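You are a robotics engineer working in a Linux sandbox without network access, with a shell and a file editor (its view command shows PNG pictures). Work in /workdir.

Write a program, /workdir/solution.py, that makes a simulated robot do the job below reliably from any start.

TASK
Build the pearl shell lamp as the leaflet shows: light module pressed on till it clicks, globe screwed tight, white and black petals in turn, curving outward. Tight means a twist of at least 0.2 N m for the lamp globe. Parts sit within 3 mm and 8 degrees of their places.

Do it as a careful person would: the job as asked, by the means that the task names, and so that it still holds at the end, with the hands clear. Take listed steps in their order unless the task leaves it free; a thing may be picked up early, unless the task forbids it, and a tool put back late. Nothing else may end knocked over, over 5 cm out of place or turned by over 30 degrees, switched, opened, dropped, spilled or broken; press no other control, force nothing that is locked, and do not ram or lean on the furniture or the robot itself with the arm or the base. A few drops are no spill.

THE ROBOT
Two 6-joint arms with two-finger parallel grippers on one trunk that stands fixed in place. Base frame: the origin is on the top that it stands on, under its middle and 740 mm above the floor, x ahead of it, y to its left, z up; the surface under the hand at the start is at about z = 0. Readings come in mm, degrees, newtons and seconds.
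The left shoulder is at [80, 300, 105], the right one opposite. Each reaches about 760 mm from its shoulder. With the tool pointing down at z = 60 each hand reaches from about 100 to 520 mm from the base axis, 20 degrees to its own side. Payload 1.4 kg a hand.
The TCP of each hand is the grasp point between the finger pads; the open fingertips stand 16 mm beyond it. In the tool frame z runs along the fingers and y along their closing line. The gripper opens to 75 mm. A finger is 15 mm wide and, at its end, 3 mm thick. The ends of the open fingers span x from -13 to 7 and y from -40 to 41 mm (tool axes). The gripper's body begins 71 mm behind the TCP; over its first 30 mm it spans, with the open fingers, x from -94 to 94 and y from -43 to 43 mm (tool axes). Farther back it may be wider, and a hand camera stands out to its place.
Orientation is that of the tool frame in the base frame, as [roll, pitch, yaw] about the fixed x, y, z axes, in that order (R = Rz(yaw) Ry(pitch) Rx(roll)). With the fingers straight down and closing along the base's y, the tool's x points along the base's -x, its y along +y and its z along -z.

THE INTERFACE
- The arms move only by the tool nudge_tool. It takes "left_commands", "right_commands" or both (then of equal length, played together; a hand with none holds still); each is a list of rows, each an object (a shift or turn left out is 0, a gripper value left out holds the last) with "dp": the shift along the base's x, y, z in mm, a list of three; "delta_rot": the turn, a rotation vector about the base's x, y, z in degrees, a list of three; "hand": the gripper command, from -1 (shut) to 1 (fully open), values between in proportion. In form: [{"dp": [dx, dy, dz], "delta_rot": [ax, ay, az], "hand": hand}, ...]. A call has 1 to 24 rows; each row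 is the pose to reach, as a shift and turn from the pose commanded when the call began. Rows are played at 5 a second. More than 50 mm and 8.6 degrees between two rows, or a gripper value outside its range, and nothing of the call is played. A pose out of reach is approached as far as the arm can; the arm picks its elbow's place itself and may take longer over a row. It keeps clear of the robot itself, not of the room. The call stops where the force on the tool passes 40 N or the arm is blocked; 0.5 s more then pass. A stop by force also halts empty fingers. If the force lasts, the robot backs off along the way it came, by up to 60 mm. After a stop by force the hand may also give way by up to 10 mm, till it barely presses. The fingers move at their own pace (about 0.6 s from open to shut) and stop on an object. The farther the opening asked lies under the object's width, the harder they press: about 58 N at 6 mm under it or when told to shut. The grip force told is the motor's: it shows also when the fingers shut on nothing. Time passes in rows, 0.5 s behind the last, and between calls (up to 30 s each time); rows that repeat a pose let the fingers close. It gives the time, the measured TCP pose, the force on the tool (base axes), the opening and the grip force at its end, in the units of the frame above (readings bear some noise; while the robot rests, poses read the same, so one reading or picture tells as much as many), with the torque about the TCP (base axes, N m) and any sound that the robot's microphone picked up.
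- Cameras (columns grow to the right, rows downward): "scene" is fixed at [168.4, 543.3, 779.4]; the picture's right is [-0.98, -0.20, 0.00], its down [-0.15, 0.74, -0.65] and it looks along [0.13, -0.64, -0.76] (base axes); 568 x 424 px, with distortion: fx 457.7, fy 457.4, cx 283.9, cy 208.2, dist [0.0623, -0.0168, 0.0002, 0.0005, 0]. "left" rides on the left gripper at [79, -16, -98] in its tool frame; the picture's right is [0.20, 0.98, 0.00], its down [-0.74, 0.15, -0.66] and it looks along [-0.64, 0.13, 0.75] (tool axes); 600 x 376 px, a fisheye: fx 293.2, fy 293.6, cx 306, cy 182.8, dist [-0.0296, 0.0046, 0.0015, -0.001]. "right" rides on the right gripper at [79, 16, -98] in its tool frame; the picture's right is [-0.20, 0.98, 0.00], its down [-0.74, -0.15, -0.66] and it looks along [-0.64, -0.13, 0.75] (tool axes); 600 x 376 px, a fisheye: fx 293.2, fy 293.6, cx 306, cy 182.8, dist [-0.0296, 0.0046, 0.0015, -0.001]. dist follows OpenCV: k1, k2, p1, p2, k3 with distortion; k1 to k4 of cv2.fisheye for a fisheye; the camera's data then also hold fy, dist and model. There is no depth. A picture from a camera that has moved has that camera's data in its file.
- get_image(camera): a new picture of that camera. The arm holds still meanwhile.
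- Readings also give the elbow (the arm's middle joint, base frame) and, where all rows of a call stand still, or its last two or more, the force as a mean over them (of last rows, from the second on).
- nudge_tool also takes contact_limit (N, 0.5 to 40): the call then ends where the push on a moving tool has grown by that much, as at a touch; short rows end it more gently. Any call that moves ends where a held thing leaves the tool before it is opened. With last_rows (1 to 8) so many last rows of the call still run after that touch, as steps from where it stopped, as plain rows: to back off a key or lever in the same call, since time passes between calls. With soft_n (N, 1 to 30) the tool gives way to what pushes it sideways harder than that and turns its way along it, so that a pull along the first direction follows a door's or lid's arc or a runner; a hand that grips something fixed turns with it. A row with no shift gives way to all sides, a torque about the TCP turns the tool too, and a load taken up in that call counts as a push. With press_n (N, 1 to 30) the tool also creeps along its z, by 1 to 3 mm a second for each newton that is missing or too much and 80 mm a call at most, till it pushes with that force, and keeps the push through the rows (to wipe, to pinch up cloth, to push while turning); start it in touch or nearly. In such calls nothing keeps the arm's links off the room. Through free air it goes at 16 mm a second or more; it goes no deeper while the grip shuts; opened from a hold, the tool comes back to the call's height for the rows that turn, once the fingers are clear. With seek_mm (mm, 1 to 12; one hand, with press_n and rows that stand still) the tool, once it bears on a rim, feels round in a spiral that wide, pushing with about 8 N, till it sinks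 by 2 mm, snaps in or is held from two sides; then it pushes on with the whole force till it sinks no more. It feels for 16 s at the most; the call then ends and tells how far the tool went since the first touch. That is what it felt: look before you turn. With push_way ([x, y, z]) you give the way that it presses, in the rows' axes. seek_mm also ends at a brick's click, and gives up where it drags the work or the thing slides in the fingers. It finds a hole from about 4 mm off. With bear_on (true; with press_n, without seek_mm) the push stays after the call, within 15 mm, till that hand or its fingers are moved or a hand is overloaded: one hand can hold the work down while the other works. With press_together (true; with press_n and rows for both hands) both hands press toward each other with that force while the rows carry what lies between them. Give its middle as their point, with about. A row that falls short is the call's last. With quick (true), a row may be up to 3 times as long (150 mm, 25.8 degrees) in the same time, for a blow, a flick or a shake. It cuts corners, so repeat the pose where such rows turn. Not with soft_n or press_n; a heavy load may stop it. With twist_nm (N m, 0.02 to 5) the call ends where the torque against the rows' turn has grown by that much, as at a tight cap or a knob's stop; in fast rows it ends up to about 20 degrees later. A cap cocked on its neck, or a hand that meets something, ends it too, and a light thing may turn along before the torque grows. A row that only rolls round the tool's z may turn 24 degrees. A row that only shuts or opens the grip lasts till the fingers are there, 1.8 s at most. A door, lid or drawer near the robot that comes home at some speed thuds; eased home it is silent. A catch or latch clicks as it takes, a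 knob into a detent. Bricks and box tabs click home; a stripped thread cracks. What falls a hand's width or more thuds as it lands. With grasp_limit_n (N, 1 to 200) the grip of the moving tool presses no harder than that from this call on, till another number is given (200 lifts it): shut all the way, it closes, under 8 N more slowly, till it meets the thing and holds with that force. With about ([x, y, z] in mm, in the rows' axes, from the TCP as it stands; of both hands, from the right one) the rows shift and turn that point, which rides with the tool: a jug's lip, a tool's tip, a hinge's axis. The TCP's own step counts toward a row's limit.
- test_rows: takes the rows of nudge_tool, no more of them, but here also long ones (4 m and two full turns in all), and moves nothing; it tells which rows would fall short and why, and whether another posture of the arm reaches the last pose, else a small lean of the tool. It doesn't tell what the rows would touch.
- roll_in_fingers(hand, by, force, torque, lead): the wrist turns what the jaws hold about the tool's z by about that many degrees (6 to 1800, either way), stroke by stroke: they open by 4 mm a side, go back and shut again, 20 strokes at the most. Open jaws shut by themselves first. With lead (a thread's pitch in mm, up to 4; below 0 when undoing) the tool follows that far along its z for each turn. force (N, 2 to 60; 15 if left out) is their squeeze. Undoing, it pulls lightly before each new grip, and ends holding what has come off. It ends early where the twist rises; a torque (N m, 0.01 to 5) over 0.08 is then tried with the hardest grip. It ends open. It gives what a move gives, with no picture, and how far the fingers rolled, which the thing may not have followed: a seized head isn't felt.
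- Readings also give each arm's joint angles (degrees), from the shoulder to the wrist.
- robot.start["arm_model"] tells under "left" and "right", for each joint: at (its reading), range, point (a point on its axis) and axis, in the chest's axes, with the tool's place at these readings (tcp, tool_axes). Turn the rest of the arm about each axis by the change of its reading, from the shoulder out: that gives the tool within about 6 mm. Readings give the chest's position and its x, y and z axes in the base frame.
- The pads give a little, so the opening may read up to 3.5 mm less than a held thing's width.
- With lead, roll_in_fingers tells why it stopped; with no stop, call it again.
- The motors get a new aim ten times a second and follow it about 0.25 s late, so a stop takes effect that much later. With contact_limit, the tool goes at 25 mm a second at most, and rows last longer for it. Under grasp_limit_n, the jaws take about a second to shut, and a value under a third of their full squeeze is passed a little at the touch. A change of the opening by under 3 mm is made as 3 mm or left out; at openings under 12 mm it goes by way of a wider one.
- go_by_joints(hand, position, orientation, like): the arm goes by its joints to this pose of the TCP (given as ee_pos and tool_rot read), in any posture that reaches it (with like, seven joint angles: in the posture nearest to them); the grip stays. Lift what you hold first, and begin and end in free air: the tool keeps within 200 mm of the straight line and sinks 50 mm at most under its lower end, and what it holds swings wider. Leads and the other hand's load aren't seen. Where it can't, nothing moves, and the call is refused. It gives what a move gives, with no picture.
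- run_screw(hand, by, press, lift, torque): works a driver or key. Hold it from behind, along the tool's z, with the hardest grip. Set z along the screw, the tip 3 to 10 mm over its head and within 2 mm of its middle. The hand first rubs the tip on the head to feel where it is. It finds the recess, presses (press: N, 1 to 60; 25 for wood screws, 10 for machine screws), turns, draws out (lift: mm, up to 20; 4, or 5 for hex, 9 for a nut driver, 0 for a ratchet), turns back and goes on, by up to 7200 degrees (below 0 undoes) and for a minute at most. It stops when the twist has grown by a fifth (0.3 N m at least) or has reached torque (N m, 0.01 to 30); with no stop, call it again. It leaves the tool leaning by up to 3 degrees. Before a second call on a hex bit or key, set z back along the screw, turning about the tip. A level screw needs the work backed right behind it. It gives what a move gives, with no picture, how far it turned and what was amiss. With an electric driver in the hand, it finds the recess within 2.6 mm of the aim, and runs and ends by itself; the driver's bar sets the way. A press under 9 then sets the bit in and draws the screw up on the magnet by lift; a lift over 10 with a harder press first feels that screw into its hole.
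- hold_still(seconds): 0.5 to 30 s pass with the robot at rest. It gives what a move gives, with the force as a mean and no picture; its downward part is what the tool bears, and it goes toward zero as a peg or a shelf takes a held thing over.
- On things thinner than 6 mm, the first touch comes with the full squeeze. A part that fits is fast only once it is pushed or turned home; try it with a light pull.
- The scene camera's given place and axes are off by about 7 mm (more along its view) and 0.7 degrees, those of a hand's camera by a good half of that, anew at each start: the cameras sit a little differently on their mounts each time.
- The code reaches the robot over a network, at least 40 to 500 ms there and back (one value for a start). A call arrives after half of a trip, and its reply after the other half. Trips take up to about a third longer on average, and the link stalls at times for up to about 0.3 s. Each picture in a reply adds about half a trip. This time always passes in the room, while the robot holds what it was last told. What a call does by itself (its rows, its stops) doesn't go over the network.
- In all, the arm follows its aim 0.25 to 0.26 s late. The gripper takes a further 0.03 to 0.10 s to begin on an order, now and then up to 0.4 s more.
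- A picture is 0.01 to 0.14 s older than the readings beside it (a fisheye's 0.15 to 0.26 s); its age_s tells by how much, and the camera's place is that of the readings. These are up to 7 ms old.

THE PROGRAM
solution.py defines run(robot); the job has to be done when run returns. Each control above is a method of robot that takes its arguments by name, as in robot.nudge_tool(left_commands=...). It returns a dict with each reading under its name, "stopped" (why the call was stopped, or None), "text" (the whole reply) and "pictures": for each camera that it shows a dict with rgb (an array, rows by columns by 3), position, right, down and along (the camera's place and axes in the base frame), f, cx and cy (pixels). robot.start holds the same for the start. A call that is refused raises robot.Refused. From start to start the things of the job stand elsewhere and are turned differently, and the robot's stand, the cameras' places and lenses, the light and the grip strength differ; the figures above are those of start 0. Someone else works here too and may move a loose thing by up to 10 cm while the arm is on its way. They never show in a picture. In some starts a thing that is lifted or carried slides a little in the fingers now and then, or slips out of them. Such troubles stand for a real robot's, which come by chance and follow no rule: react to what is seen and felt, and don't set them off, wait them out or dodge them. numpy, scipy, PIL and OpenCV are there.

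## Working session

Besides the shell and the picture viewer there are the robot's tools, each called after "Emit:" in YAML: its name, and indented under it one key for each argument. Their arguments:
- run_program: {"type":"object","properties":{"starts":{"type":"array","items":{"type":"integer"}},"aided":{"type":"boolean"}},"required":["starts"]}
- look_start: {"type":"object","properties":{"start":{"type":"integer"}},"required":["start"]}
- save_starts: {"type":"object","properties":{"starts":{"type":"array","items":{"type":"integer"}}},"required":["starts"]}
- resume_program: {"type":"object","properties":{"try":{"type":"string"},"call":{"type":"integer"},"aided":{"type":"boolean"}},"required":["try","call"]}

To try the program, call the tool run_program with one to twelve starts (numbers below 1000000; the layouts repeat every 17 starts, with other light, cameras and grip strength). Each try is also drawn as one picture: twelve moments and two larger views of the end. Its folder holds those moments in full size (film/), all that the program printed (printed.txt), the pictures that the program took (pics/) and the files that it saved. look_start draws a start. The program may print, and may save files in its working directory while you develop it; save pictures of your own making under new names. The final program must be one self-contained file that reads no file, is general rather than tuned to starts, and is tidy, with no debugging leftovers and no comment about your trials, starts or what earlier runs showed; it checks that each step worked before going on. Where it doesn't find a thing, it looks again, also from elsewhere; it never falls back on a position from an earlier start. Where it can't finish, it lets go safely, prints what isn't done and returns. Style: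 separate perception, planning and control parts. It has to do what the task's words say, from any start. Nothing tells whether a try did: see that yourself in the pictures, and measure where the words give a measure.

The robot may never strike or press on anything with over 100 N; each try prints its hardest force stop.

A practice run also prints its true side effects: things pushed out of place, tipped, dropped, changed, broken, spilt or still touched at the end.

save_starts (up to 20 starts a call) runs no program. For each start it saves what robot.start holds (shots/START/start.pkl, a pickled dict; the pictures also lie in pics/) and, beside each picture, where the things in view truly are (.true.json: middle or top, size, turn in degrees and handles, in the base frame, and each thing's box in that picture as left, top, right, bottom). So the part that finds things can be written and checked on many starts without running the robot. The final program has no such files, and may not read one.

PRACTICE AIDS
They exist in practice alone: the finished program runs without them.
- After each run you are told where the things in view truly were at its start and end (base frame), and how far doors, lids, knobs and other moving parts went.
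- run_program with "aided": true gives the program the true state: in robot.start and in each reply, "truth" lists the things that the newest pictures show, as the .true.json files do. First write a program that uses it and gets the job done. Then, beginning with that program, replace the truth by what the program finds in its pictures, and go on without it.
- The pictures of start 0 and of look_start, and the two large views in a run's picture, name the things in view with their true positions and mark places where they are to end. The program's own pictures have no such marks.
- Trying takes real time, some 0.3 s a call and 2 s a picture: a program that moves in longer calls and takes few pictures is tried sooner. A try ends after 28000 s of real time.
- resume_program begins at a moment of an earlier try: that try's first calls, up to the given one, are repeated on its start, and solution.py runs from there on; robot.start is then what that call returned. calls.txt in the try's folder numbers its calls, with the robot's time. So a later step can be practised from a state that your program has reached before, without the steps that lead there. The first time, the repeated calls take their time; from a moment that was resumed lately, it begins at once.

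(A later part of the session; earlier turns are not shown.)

```bash
cd /workdir; cat dev/x58.py; cat dev/wrap.py; cat dev/sub.py; cat dev/tr.sh; cat dev/o.sh; cat dev/ev.py; cat dev/rp.py; cat solution.py
```

```text
"""press-drag and push experiments on lying petals"""
from wrap import *
import wrap
def best_tool(job,tip,goal):
    out=[]
    for side in SIDES:
        room=Room(job.world,side,[t for t in job.world.things if norm(t.middle-tip)>30 or not is_petal(t.kind)])
        T=(turn('z',np.arange(0,360,15.))[:,None]@turn('x',180)@turn('y',np.array([0,20,-20,35,-35.]))).reshape(-1,4,4)
        c=room.costs([(shift(*(p+2*UP))@T@FINGERTIP@shift(z=-b),0) for p in(tip,goal) for b in (0,65)])+4*(1+T[:,2,2])
        out.append((c.min(),side,T[c.argmin()]))
    return min(out,key=lambda o:o[0])
def exp(job):
    job.survey(); W=job.world; P=sorted([t for t in W.things if is_petal(t.kind)],key=lambda t:norm(t.middle-[400,300,0]))[:4]
    for k,t in enumerate(P):
      try:
        others=cKDTree(np.concatenate([apply(o.pose,o.shape.skin) for o in W.things if o is not t]))
        pts=apply(t.pose,[(0,y,z) for z,h,y in PETAL_SECTIONS[3:10]]); up=t.pose[2,1]>0
        tip=pts[pts[:,2].argmin() if up else pts[:,2].argmax()]+1.7*UP
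        d=max((s*unit(t.pose[:3,0]*[1,1,0]) for s in(1,-1)),key=lambda d:others.query(apply(t.pose,t.shape.points)+30*d)[0].min())
        c,side,T=best_tool(job,tip,tip+30*d); h=job.hands[side]
        if c==np.inf: continue
        job.park(other_side(side)); h.opening=0.; tool=lambda p:shift(*p)@T@FINGERTIP
        job.reach(side,tool(tip)@shift(z=-50)); v=h.look(); s=W.sight(v,t,t.doubt(4,4,1.5,2))
        if s.good: tip=apply(v.pose@s.pose@inv(t.pose),tip)
        a=near(t.kind,t.middle); h.shut(200); h.settle(tool(tip+6*UP)); F=(2,4,7,3)[k]
        h.glide(tool(tip-1*UP),3); h.glide(tool(tip-F*h.give(tip)*UP),3); z0=(h.tool@inv(FINGERTIP))[:3,3]-tip; f=wrap.R.last[side+'_ft_force']
        h.glide(tool(tip+35*d-F*h.give(tip)*UP),3); z1=(h.tool@inv(FINGERTIP))[:3,3]-tip
        h.glide(shift(z=12)@h.tool,4); h.glide(h.tool@shift(z=-50)); h.picture(); b=near(t.kind,t.middle+20*d)
        say('DRAG',t.kind[0],'up' if up else 'down','F',F,'tilt %.0f'%angle_between(T[:3,2],-UP),'z %.1f'%z0[2],f,'tip went %.0f'%(z1@d),'petal went %.0f'%((np.array(b['centre'])-a['centre'])@d),a['centre'],b['centre'],a.get('yaw',a.get('turn')),b.get('yaw',b.get('turn')))
        t.pose=shift(*(np.array(b['centre'])-a['centre']))@t.pose
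      except Trouble as e: say('TR',e)
    raise SystemExit
"""dev harness: traces the job, stores checkpoints and views; solution.py = 'from wrap import *'"""
import sys,pickle,time,contextlib,traceback,os,re,glob,copy,json
sys.path.insert(0,'/workdir/dev')
import lamp
from lamp import *
NAME={'lamp base':'base','lamp battery':'battery','light module':'module','lamp globe':'globe','white shell petal':'white petal','black shell petal':'black petal'}
class Log:
    def __init__(s,robot,n=0): s.r=robot; s.start=robot.start; s.Refused=robot.Refused; s.n=n; s.log=[]; s.t=0; s.last=robot.start; s.pic=0; s.truth=robot.start.get('truth',[])
    def __getattr__(s,name):
        f=getattr(s.r,name)
        def g(**k):
            r=f(**k); s.n+=1; s.t=r.get('time_s',s.t); s.truth=r.get('truth') or s.truth
            lite={a:b for a,b in r.items() if a not in('pictures',)}
            if name=='get_image':
                s.pic+=1; p=r['pictures'][k['camera']]; lite['pic']={a:b for a,b in p.items() if a!='rgb'}; os.makedirs('v',exist_ok=True); cv2.imwrite(f'v/{s.n}.png',p['rgb'][...,::-1]); s.lastpic=s.n
            else: s.last=r
            if r.get('heard'): print(f'   [{s.n}] heard',r['heard'])
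            s.log.append((s.n,name,k,lite)); return r
        return g
R=None; EV=[]
def f1(x): return np.array2string(np.asarray(x,float),precision=1,suppress_small=True,max_line_width=200).replace('  ',' ').replace('  ',' ')
def near(kind,p):
    T=[t for t in R.truth if NAME.get(t['name'])==kind]
    if not T: return None
    t=min(T,key=lambda t:norm(np.array(t['centre'])-p)); return t
def cen(kind,pose): return apply(pose,[0,13.5,49] if is_petal(kind) else [0,0,{'base':31,'battery':20,'module':12,'globe':39}[kind]])
def tr(kind,pose):
    c=cen(kind,pose); t=near(kind,c)
    return '' if t is None else f"truth {t['centre']} tilt {t['tilt']} err {f1(c-t['centre'])} dtilt {angle_between(pose[:3,2],UP)-t['tilt']:.1f}"
def hook(owner,name,after=None,before=None):
    f=getattr(owner,name)
    def g(*a,**k):
        c=before(*a,**k) if before else None
        r=f(*a,**k)
        if after: after(r,c,*a,**k)
        return r
    setattr(owner,name,g)
def say(*a): print(f'[{R.n} {R.t:.0f}s]',*a,flush=True)
def strip(job):
    j=copy.copy(job); j.__dict__.pop("stages",None); j.hands={h:copy.copy(x) for h,x in job.hands.items()}
    for x in j.hands.values(): x.robot=None
    return j
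Camera.__getstate__=lambda s:{**s.__dict__,'grid':None,'field':None}
def _set(s,d): s.__dict__.update(d); s.grid=s.rays(np.stack(np.meshgrid(np.arange(600),np.arange(376)),-1)).astype(np.float32); s.field=((s.grid[...,2]>.56)&(np.arange(376)<290)[:,None]).astype(np.uint8)*255
Camera.__setstate__=_set
LAST=[]
def install():
    def ck(job,action):
        os.makedirs('ck',exist_ok=True); pickle.dump(strip(job),open(f'ck/{R.n}.pkl','wb'))
        if R.n>LIMIT[0] or STOP[0](job): raise SystemExit
    hook(Job,'advance',before=ck)
    def exc(j,f):
        if not isinstance(sys.exc_info()[1],Trouble): print('BUG',traceback.format_exc()[-900:])
    hook(Job,'recover',before=exc)
    hook(Job,'survey',after=lambda r,c,j:say('survey: base',f1(j.world.base.pose[:2,3]),'missing',j.world.missing()))
    hook(Job,'search',before=lambda j,k:say('search',k,f1(j.last_seen)),after=lambda r,c,j,k:say('  found',f1(j.world.things[-1].middle),'ev %.2f'%j.world.things[-1].evidence,tr(k,j.world.things[-1].pose)))
    hook(Job,'turn_base',before=lambda j,a:say('base turn',a,'yaw %.1f'%heading(j.world.base.pose[:,0])),after=lambda r,c,j,a:say('  yaw now %.1f'%heading(j.world.base.pose[:,0])))
    hook(Job,'pick',before=lambda j,t,s:say('PICK',t.kind,s.side,f'cost {s.cost:.1f} w {s.grasp.width} open {s.grasp.opening} gc {s.grasp.cost:.1f} at',f1(t.middle),'down',f1(angle_between(s.tool[:3,2],-UP))))
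    hook(Job,'hand_over',before=lambda j,h,s:say('PASS',f'cost {s.cost:.1f}',f1(s.pose[:3,3])))
    hook(Job,'lay',before=lambda j,s:say('LAY',s.side,f'cost {s.cost:.1f}',f1(s.pose[:3,3])))
    hook(Job,'fit',before=lambda j,s:say('FIT',s.side,f'cost {s.cost:.1f}',f1(s.pose[:3,3]),'down',f1(angle_between(s.tool[:3,2],-UP))))
    hook(Job,'press_module',before=lambda j:say('PRESS'),after=lambda r,c,j:say('  clicked',j.clicked))
    hook(Job,'screw_globe',before=lambda j:say('SCREW'),after=lambda r,c,j:say('  tight',j.tight))
    hook(Job,'take',before=lambda j,h,k,g,p:say('  take',tr(k,p)),after=lambda r,c,j,h,k,g,p:say('  gap',h.gap,'slip',f1(unscrew(r.pose@g.tool))))
    hook(World,'sight_lamp',after=lambda r,c,w,v:say('  lamp',r is not None,'slots',LAST[-1].marks,'seen %.2f m %.2f'%(LAST[-1].seen,LAST[-1].match),tr('base',r) if r is not None else ''))
    hook(World,'sight_fitted',after=lambda r,c,w,v,t:say('  fitted',t.kind,r is not None and f1(unscrew(r)),'seen %.2f m %.2f'%(LAST[-1].seen,LAST[-1].match),tr(t.kind,t.pose)))
    hook(lamp,'vantage',after=lambda r,c,room,tool,*a:say('  vantage',f1(difference(r,tool)[:3])) if norm(difference(r,tool))>1 else 0)
    def sg(r,c,view,shape,expected,doubt,others=(),wobble=None):
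        LAST.append(r); del LAST[:-9]
    hook(lamp,'sight',after=sg)
    def rf0(l,view,camera,*a): LAST.clear(); return copy.copy(l)
    def rf(r,c,l,view,camera,others=(),wobble=(.3,.1)):
        b=max(LAST,key=lambda f:f.quality); EV.append(dict(k='load',n=R.lastpic,before=c,after=copy.copy(l),camera=camera,others=others,wobble=wobble,side=view.arm.side,gap=view.gap))
        say('  load','own' if not others else 'other',r,len(LAST),'seen %.2f q %.2f'%(b.seen,b.quality),'step',f1(unscrew(inv(c.pose)@l.pose)),'sd',f1(np.sqrt(np.diag(l.doubt))),tr(l.kind,view.pose@inv(camera)@l.pose))
    hook(Load,'refine',after=rf,before=rf0)
    def ws(r,c,w,view,thing,doubt,**k):
        if R.n>45: EV.append(dict(k='thing',n=getattr(view,'n',0),kind=thing.kind,before=inv(view.pose)@thing.pose,after=r.pose,doubt=doubt,side=view.arm.side,gap=view.gap,seen=r.seen,match=r.match,slots=r.marks))
    hook(World,'sight',after=ws)
    hook(Hand,'picture',after=lambda r,c,h:setattr(r,'n',R.n))
    def ins0(hand,load,mouth,entry,*a):
        P=[]; g=hand.glide
        def gl(*a,**k): g(*a,**k); P.append((inv(mouth)@hand.tool@load.pose)[:3,3])
        hand.glide=gl; return P
    def ins(r,P,hand,*a): del hand.glide; say('  insert',f1(r),' '.join(f1(p) for p in P),R.last[hand.side+'_ft_force'])
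    hook(lamp,'turn_stroke',after=lambda r,c,h,s,f,split=1:say('  stroke',len(s),'tilt %.0f'%angle_between(s[0][:3,2],-UP),f1(r),'twist',[x[3].get(h.side+'_moment') for x in R.log[-4:] if 'twist_nm' in x[2]],[x[3].get('stopped') for x in R.log[-4:] if 'twist_nm' in x[2]]))
    hook(lamp,'insert',after=ins,before=ins0)
    hook(Job,'fit_petal',before=lambda j,s:(say('FITP',s.side,f'cost {s.cost:.1f}',f1(s.pose[:3,3]),'az %.0f'%heading(s.pose[:,1]),'down',f1(angle_between(s.tool[:3,2],-UP))),G.update(step=s,toured=False,mouth=s.pose@shift(z=14),hand=j.hands[s.side])))
    hook(lamp,'watch_posts',after=lambda r,c,*a:G.update(posts=r))
    def fo(r,c,l,view,camera,others):
        b=max(LAST,key=lambda f:f.quality); h=G['hand']; M=inv(G['mouth'])@h.tool; d=(M@camera)[:3,3]
        EV.append(dict(k='load',n=view.n,before=c,after=copy.copy(l),camera=camera,others=others,side=view.arm.side,gap=view.gap,M=M,follow=True,tag=G.get('tag')))
        eye='%.0f/%.0f/%.0f'%(wrapped(heading(d)-90),90-angle_between(d,UP),norm(d)); new=norm(d-G.get('d',0))>5; G['d']=d; i1=lambda x:','.join('%.0f'%v for v in x); d1=lambda x:','.join('%.1f'%v for v in x)
        say('' if r else 'MISS','m%.0f'%(100*b.match),'h%d'%len(LAST) if len(LAST)>1 else '','eye '+eye+' s%.2f'%b.seen if new else '',G.pop('cmd',''),'at',d1((M@l.pose)[:3,3]),'r',i1(unscrew(M@l.pose)[3:]),'st',d1(((M@l.pose)-(M@c.pose))[:3,3]),'Fz %.0f'%R.last[h.side+'_ft_force'][2],'err'+tr(l.kind,h.tool@l.pose).split('err')[-1] if new else '')
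    hook(Load,'follow',after=fo,before=lambda l,*a:(LAST.clear(),copy.copy(l))[1])
    def gl0(h,tool,pace=15.,hold=3,push=None):
        w=G.get('watch')
        if w is not None and h is w.holder: G['cmd']='go '+','.join('%.1f'%v for v in (inv(w.mouth)@tool@w.held.pose)[:3,3])
    hook(Hand,'glide',before=gl0)
    hook(Watch,'touched',before=lambda w,h:w.mouth[2,3],after=lambda r,c,w,h:(G.update(mouth=w.mouth),say('  raise %.1f of %.1f'%(h+w.mouth[2,3]-c,h))))
    hook(lamp,'plant',before=lambda h,w,e:G.update(watch=w),after=lambda r,c,*a:(say('  planted',f1(r)),G.pop('watch')))
G={}
LIMIT=[10**9]; STOP=[lambda job:False]
def make(resume=None,limit=10**9,stop=None,prepare=None):
    LIMIT[0]=limit
    if stop: STOP[0]=stop
    def run(robot):
        global R
        R=Log(robot); install(); job=None; t0=time.process_time()
        with open('out.txt','w') as f, contextlib.redirect_stdout(f):
            try:
                if resume:
                    job=pickle.load(open(f'/workdir/runs/{resume[0]}/ck/{resume[1]}.pkl','rb')); R.n=resume[1]
                    for h in job.hands.values(): h.robot=R; h.__dict__.pop('glide',None)
                else: job=Job(R)
                G['job']=job
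                if prepare: prepare(job)
                job.run()
            except SystemExit: say('stopped by harness')
            except BaseException: traceback.print_exc(file=f)
            finally:
                say('END cpu %.0f'%(time.process_time()-t0)); pickle.dump(dict(log=R.log,ev=EV,arms=job.world.arms),open('log.pkl','wb'))
        L=open('out.txt').read().splitlines(); print(sum('Trying' in l for l in L),'troubles;',' | '.join(L[-2:])[-200:])
    return run
def petals_only(job,skip_white=False):
    job.survey(); W=job.world; b=W.base.pose
    for k,z in(('battery',40),('module',62),('globe',44)): W.things.append(Thing(k,b@shift(z=z),seat=shift(z=z)))
    job.heard.append('snap'); job.tight=True; job.base_turns=6
    if skip_white:
        st=job.stages; job.stages=lambda:[s for s in st() if 'white' not in s[0]]
def drops(job,kinds,height=110,tilt=25):
    """provokes one drop for each of these kinds after the pick"""
    todo=list(kinds); f=Job.carry_on
    def g(j,side,load):
        if load.kind not in todo: return f(j,side,load)
        todo.remove(load.kind); h=j.hands[side]
        for t in (tilt,-tilt,0):
            goal=shift(z=height-h.tool[2,3])@h.tool@turn('y',t)
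            if joint_margin(h.arm.joints_for(goal))>3: j.reach(side,goal); break
        h.open(OPEN); h.rest(8); h.picture(); t=near(load.kind,h.tool[:3,3]); say('DROP',load.kind,f1(h.tool[:3,3]),t and (t['centre'],t['tilt']))
        raise Trouble('dropped')
    Job.carry_on=g
def sub(f,a,b,n=1):
    import glob
    f=glob.glob(f'/workdir/src/{f}*')[0] if isinstance(f,int) else f
    s=open(f).read(); assert s.count(a)>=1,(f,a); assert n!=1 or s.count(a)==1,(f,a,s.count(a)); open(f,'w').write(s.replace(a,b))
def cut(f,a,b,new):
    """replace from start of a up to (not including) b"""
    import glob
    f=glob.glob(f'/workdir/src/{f}*')[0] if isinstance(f,int) else f
    s=open(f).read(); assert s.count(a)==1,(f,a,s.count(a)); i=s.index(a); j=s.index(b,i+1) if b else len(s); open(f,'w').write(s[:i]+new+s[j:])
#!/bin/bash
# tr.sh NNN: the troubles of each start
for d in /workdir/runs/$1*; do echo "== ${d##*start} L$(( ${d##*start} % 17 ))"; awk '/^\[[0-9]+ /{n=substr($1,2)} /^ +\[[0-9]+\] heard (thud|pop|crack)/{print $0} /Trying|BUG/{print n, $0}' $d/out.txt | sed -E 's/Trying again: //; s/out of reach, approached as far as the arm can: row [0-9]+ \(row [0-9]+: //; s/stopped: stopped in row [0-9]+ \((left|right) hand\)//; s/; the commanded pose.*//' | cut -c1-120 | head -${2:-12}; done
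#!/bin/bash
# o.sh run [from-call] [n lines] [width]
grep -v "^   \[" /workdir/runs/$1*/out.txt | sed -E "s/\{'name': 'lamp globe', 'centre': (\[[^]]*\]).*'yaw': ([-0-9.]*).*/\1 \2/; s/ sd \[[^]]*\]//; s/; the commanded pose is now the measured one//; s/truth \[[^]]*\] //" | awk -v f=${2:-0} '/^\[[0-9]+ /{n=substr($1,2)+0} n>=f' | cut -c1-${4:-260} | awk '{k=substr($0,index($0,"]")+1); if(k!=p1 && k!=p2) print; p2=p1; p1=k}' | head -${3:-60}
from wrap import *
import lib
np.set_printoptions(precision=2,suppress=True,linewidth=220)
class Run:
    def __init__(s,run):
        s.dir=glob.glob(f'/workdir/runs/{run}*')[0]; d=pickle.load(open(s.dir+'/log.pkl','rb')); s.log={n:(a,k,r) for n,a,k,r in d['log']}; s.ev=d['ev']; s.arms=d['arms']
    def view(s,n,gap=None):
        a,k,r=s.log[n]; h=k['camera']; p={**r['pic'],'rgb':cv2.imread(f'{s.dir}/v/{n}.png')[...,::-1].copy()}
        m=n
        while gap is None: m-=1; gap=s.log[m][2].get(h+'_finger_gap')
        v=View(s.arms[h],p,gap); v.raw=p['rgb']; v.mask_fingers(); v.even_light(); v.truth=r.get('truth'); return v
    def job(s,n):
        j=pickle.load(open(f'{s.dir}/ck/{n}.pkl','rb')); W=j.world
        if 'free_ahead' not in W.__dict__:
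            W.free_ahead=np.full(len(ACROSS),470.); T=W.things
            if n and os.path.exists(f'{s.dir}/ck/42.pkl'): W.things=pickle.load(open(f'{s.dir}/ck/42.pkl','rb')).world.things
            W.note_free_table(); W.things=T
        return j
def over(v,items,k=3,size=(400,400),at=None,mask=False):
    im=cv2.resize(v.raw,None,fx=k,fy=k,interpolation=cv2.INTER_CUBIC)
    if mask: im[cv2.resize(v.free,None,fx=k,fy=k,interpolation=0)==0]//=2
    for shape,T,col in items:
        for u in v.camera.project(apply(T,shape.outline(inv(T)[:3,3])[0])): cv2.circle(im,tuple(np.round((u+.5)*k-.5).astype(int)),1,col,-1)
    c=(v.camera.project(apply(items[0][1],items[0][0].middle)) if at is None else np.array(at))*k
    x=int(np.clip(c[0]-size[0]/2,0,im.shape[1]-size[0])); y=int(np.clip(c[1]-size[1]/2,0,im.shape[0]-size[1]))
    return np.ascontiguousarray(im[y:y+size[1],x:x+size[0]][::-1,::-1])
def tile(R,n,k=2,size=(400,400)):
    v=R.view(n); it=[]
    for e in R.ev:
        if e['n']!=n: continue
        if e['k']=='load': S=SHAPES[e['after'].kind]; it+=[(S,inv(e['camera'])@e['after'].pose,(255,0,0)),(S,inv(e['camera'])@e['before'].pose,(0,255,0))]
        else: it+=[(SHAPES[e['kind']],e['after'],(255,0,255))]
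    im=over(v,it,k,size) if it else cv2.resize(v.raw[::-1,::-1],size); cv2.putText(im,str(n),(4,16),0,.55,(255,255,0),2); return im
if __name__=='__main__':
    k=float(sys.argv[1]); ims=[]
    for a in sys.argv[2:]:
        run,ns=a.split(':'); R=Run(run); ims+=[tile(R,int(n),k,(400,400) if k>1.1 else (int(600*k),int(376*k))) for n in ns.split(',')]
    if os.path.exists('/workdir/view/a.png'): os.remove('/workdir/view/a.png')
    lib.sheet(ims,min(len(ims),3 if k>1.1 or k<.8 else 2))
"""rp.py: rebuilds the survey of a self-contained run from its pics (needs save_starts of that start). job,pic=load('057_start302')"""
from ev import *
def load(run):
    d=f'/workdir/runs/{run}'; n=run.split('start')[1]; start=pickle.load(open(f'/workdir/shots/{n}/start.pkl','rb'))
    F=sorted((int(os.path.basename(f).split('_')[0]),f) for f in glob.glob(d+'/pics/*.png') if not os.path.basename(f).startswith('000'))
    def raw(f):
        p=json.load(open(f[:-4]+'.json')); p['rgb']=cv2.imread(f)[...,::-1].copy(); return p
    class Fake:
        Refused=ValueError; k=0
        def get_image(s,camera): s.k+=1; return {'pictures':{camera:raw(F[s.k-1][1])}}
        def nudge_tool(s,**k): return {**start,'stopped':None,'text':''}
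    R=Fake(); R.start=start; c=f'{d}/job.pkl'
    if os.path.exists(c): job=pickle.load(open(c,'rb'))
    else: job=Job(R); job.survey(); pickle.dump(strip(job),open(c,'wb'))
    def pic(k,gap=75):
        f=dict(F)[k]; p=raw(f); v=View(job.world.arms['left' if 'left' in f else 'right'],p,gap); v.raw=p['rgb']; v.mask_fingers(); v.even_light(); return v
    return job,pic
import sys,os; sys.path.insert(0,'/workdir/dev'); import wrap,x58
run=wrap.make(prepare=x58.exp)
```

```bash
cd /workdir; cat dev/plan6.py; ls dev; ls runs | tr '\n' ' '; df -h /workdir | tail -1; cat runs/059_start302/out.txt | head -60
```

```text
from plan1 import *
import itertools
def short(W,t,seats):
    import io,contextlib
    f=io.StringIO()
    with contextlib.redirect_stdout(f): s=carry(W,t,seats)
    return s,f.getvalue().strip().replace("'",'').replace(', ',',')
for L in map(int,sys.argv[2:]):
    W=world(L); B=W.base.pose
    if sys.argv[1]=='tumble':
        for k in ('battery','module','globe'):
            t0=W.all(k)[0]; W.things.remove(t0); seat=B@shift(z=SEATS[k][1])
            for r,a in ((1,0),(1,100),(1,200),(2,0)) if k!='globe' else ((0,0),):
                t=Thing(k,shift(*t0.middle[:2])@turn('z',a)@resting_poses(k)[r]); W.things.append(t); print(L,r,short(W,t,[(seat,0)])[1],flush=True)
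            W.things.append(Thing(k,seat,seat=inv(B)@seat))
        continue
    a=base_turn(W); o=[f'{L} turn {a}']; W.move_lamp(B@turn('z',a)); B=W.base.pose
    for k in ('battery','module','globe'):
        seat=B@shift(z=SEATS[k][1]); s,x=short(W,W.all(k)[0],[(seat,0)]); o.append(x); W.things.append(Thing(k,seat,seat=inv(B)@seat))
    ws=white_slots(W)
    for k in ('white petal','black petal'):
        for _ in range(3):
            sl=[i for i in W.open_slots if (i in ws)==(k[0]=='w')]
            t,i=petal_matches(W,k,sl,W.things)[1][0]; seat=slot_pose(B,i); s,x=short(W,t,[(seat,0)]); o.append(x)
            if s is not None:
                W.loads[s.side]=Load(k,3.5,inv(s.grasp.tool)); e=entry_for(k,s.grasp); m=s.pose@shift(z=14)
                o[-1]+=' P%d'%len(watch_pair(W,s,e.pose(m,e.landing+22*UP,.5),e.pose(m,e.landing+10*UP))); W.loads[s.side]=None
            W.things.append(Thing(k,seat,seat=inv(B)@seat))
    print(' | '.join(o).replace('pick ','').replace('pass ','>').replace('fit ','F'),flush=True)
__pycache__
anch.py
bg.py
bm.py
cal.py
cal2.py
cal3.py
cal4.py
cal5.py
cal_30.pkl
cal_49.pkl
collect.py
cover.py
crop.py
dims.py
dots.py
ds.py
ev.py
exp_insert.py
feas.py
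fing.py
fol.py
gl.py
globe.py
gmm.py
harvest.py
hull.py
hullplan.pkl
jlog.py
kin.py
lamp.py
lampfit.py
lampfit2.py
led.py
lib.py
md.py
md2.py
md3.py
md4.py
md5.py
meet.pkl
meet.py
mkcal.py
mont.py
o.sh
oor.py
oor2.py
oor3.py
petal.npy
petdim.py
petfit.py
pl.py
plan1.py
plan2.py
plan3.py
plan4.py
plan5.py
plan6.py
planhull.py
play.py
prof.py
pth.py
py
r48.py
r49.py
r53.py
r53b.py
r53c.py
rp.py
rz.py
samples.pkl
selfc.py
selfc2.py
selfc3.py
sheet.py
slots.py
slots2.py
slots3.py
stiff.py
stiff2.py
stiff3.py
sub.py
sv.py
t1.py
t2.py
t3.py
t4.py
t5.py
t6.py
tone.pkl
tone.py
tr.sh
tru.py
truecal.py
truecams.pkl
worlds
wp.py
wrap.py
x48.py
x53.py
x58.py
002_start1 003_start7 004_start7 005_start7 006_start13 006_start30 007_start30 008_start30 009_start30 009_start49 010_start30 011_start30 012_start30 013_start30 014_start30 015_start30 016_start30 017_start30 018_start30 019_start30 020_start30 021_start30 022_start30 023_start30 024_start30 025_start30 026_start30 027_start30 028_start30 029_start30 030_start30 031_start30 031_start49 031_start7 032_start30 033_start30 034_start30 035_start30 036_start30 037_start102 037_start103 037_start104 037_start105 037_start106 037_start107 037_start108 037_start109 037_start110 037_start111 037_start112 037_start113 038_start104 039_start104 040_start119 040_start123 040_start127 040_start129 041_start119 041_start123 041_start129 042_start119 042_start136 043_start102 043_start103 043_start104 043_start105 044_start119 044_start123 044_start127 044_start129 045_start136 045_start138 045_start139 045_start142 045_start143 045_start144 045_start149 045_start150 046_start139 046_start150 047_start136 047_start138 047_start139 047_start142 047_start143 047_start144 047_start149 047_start150 048_start136 048_start137 048_start139 048_start142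 048_start143 048_start144 048_start149 048_start150 048_start151 048_start152 049_start136 049_start137 049_start142 049_start143 049_start144 049_start149 049_start151 049_start152 050_start137 050_start138 050_start139 050_start142 050_start143 050_start144 050_start149 050_start150 051_start138 051_start139 051_start140 051_start141 051_start147 051_start148 052_start155 052_start159 052_start161 052_start165 052_start166 052_start167 052_start168 052_start169 053_start102 053_start103 054_start175 054_start176 054_start178 054_start179 054_start180 054_start182 054_start184 054_start195 055_start204 055_start206 055_start211 055_start212 055_start214 055_start215 055_start218 055_start220 056_start222 056_start224 056_start225 056_start226 056_start227 056_start230 056_start232 056_start233 056_start234 056_start236 057_start300 057_start301 057_start302 057_start303 057_start304 057_start305 057_start306 057_start307 057_start308 057_start309 059_start302 059_start306 059_start308 /dev/vda        252G   13G   69G  16% /
[42 62s] survey: base [305.9 51.6] missing []
[54 102s] DRAG w up F 2 tilt 0 z -0.6 [-4.3, -1.4, 3.0] tip went 32 petal went 30 [402.0, 309.0, 10.0] [432.0, 305.0, 10.0] 171.0 171.0
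[66 122s] DRAG w up F 4 tilt 0 z -0.7 [1.0, 0.7, 6.8] tip went 33 petal went 30 [424.0, 452.0, 10.0] [444.0, 429.0, 10.0] -48.0 -49.0
[77 142s] DRAG w up F 7 tilt 0 z 0.1 [-1.2, 0.5, 13.0] tip went 21 petal went 20 [224.0, 383.0, 10.0] [206.0, 391.0, 10.0] -22.0 -22.0
[89 164s] DRAG b up F 3 tilt 0 z 1.6 [2.0, -2.0, 15.7] tip went 21 petal went 18 [317.0, -126.0, 10.0] [301.0, -112.0, 10.0] -12.0 -13.0
[89 164s] stopped by harness
[89 164s] END cpu 20
```

```bash
cd /workdir; cat dev/plan1.py | head -40; cat dev/py; cat dev/pl.py; ls dev/worlds | head -30
```

```text
from ds import *
import time,json
np.set_printoptions(precision=1,suppress=True,linewidth=220)
def world(L):
    st=pickle.load(open(f'/workdir/shots/{L}/start.pkl','rb')); W=World(st)
    if L<12: W.things=pickle.load(open(f'/workdir/dev/worlds/world{102+L}.pkl','rb'))
    return W
def show(s): return None if s is None else f"{s.action} {s.side[0]} {s.cost:.1f}"
def carry(W,t,seats):
    t0=time.time(); P=Planner(W,t.kind,seats); s=P.from_table(t.pose); o=[show(s)]; W.things.remove(t); like=t.pose
    for i in range(6):
        if s is None or s.action=='fit': break
        if s.action=='lay':
            t=Thing(t.kind,s.pose); W.things.append(t); s=Planner(W,t.kind,seats).from_table(t.pose); W.things.remove(t)
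        else: s=Planner(W,t.kind,seats).from_hand(s.side,s.grasp,like)
        o.append(show(s))
    print('  ',t.kind[:5],o,'%.1fs'%(time.time()-t0)); return s
if __name__=='__main__':
  for L in map(int,sys.argv[1:]):
    W=world(L); B=W.base.pose; print(L,B[:2,3])
    for k in ('battery','module','globe'):
        seat=B@shift(z=SEATS[k][1]); carry(W,W.all(k)[0],[(seat,0)]); W.things.append(Thing(k,seat))
    for k,slots in (('white petal',[0,2,4]),('black petal',[1,3,5])):
        for t in W.all(k):
            seats=[(slot_pose(B,i),0) for i in slots]; s=carry(W,t,seats); i=0 if s is None or s.seat is None else [norm(x[0]-s.seat)<1 for x in seats].index(True)
            W.things.append(Thing(k,seats[i][0])); slots.pop(i)
#!/bin/bash
export OMP_NUM_THREADS=1 OPENBLAS_NUM_THREADS=1 PYTHONPATH=/workdir/dev:$PYTHONPATH
cd /workdir/dev; exec python3 "$@"
"""pl.py NNN [fail]: one line per planting attempt"""
import sys,glob,re
for d in sorted(glob.glob(f'/workdir/runs/{sys.argv[1]}*')):
    cur=[]; head=''; eyes=[]; ok=bad=0
    for l in open(d+'/out.txt'):
        if 'FITP' in l: head=re.sub(r'\[(\d+) \d+s\] FITP (.)\w+ cost \S+ \[.*\] az \S+ down (\d+).*',r'\1 \2 dn\3',l.strip()); cur=[]; eyes=[]
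        m=re.search(r'eye (\S+)',l)
        if m: eyes.append(m.group(1))
        m=re.search(r' go (\S+) at (\S+) r .*Fz (-?\d+)',l)
        if m and float(m.group(1).split(',')[2])<5: cur.append(m.group(2)+'F'+m.group(3))
        if 'planted' in l:
            dep=float(l.split()[-1]); ok+=dep>10; bad+=dep<=10
            if dep<=10 or len(sys.argv)<3: print(d[-3:],head,' '.join(eyes),'|',' '.join(cur),'=>',dep)
            cur=[]
    print(d[-3:],'ok',ok,'bad',bad)
world102.pkl
world103.pkl
world104.pkl
world105.pkl
world106.pkl
world107.pkl
world108.pkl
world109.pkl
world110.pkl
world111.pkl
world112.pkl
world113.pkl
```

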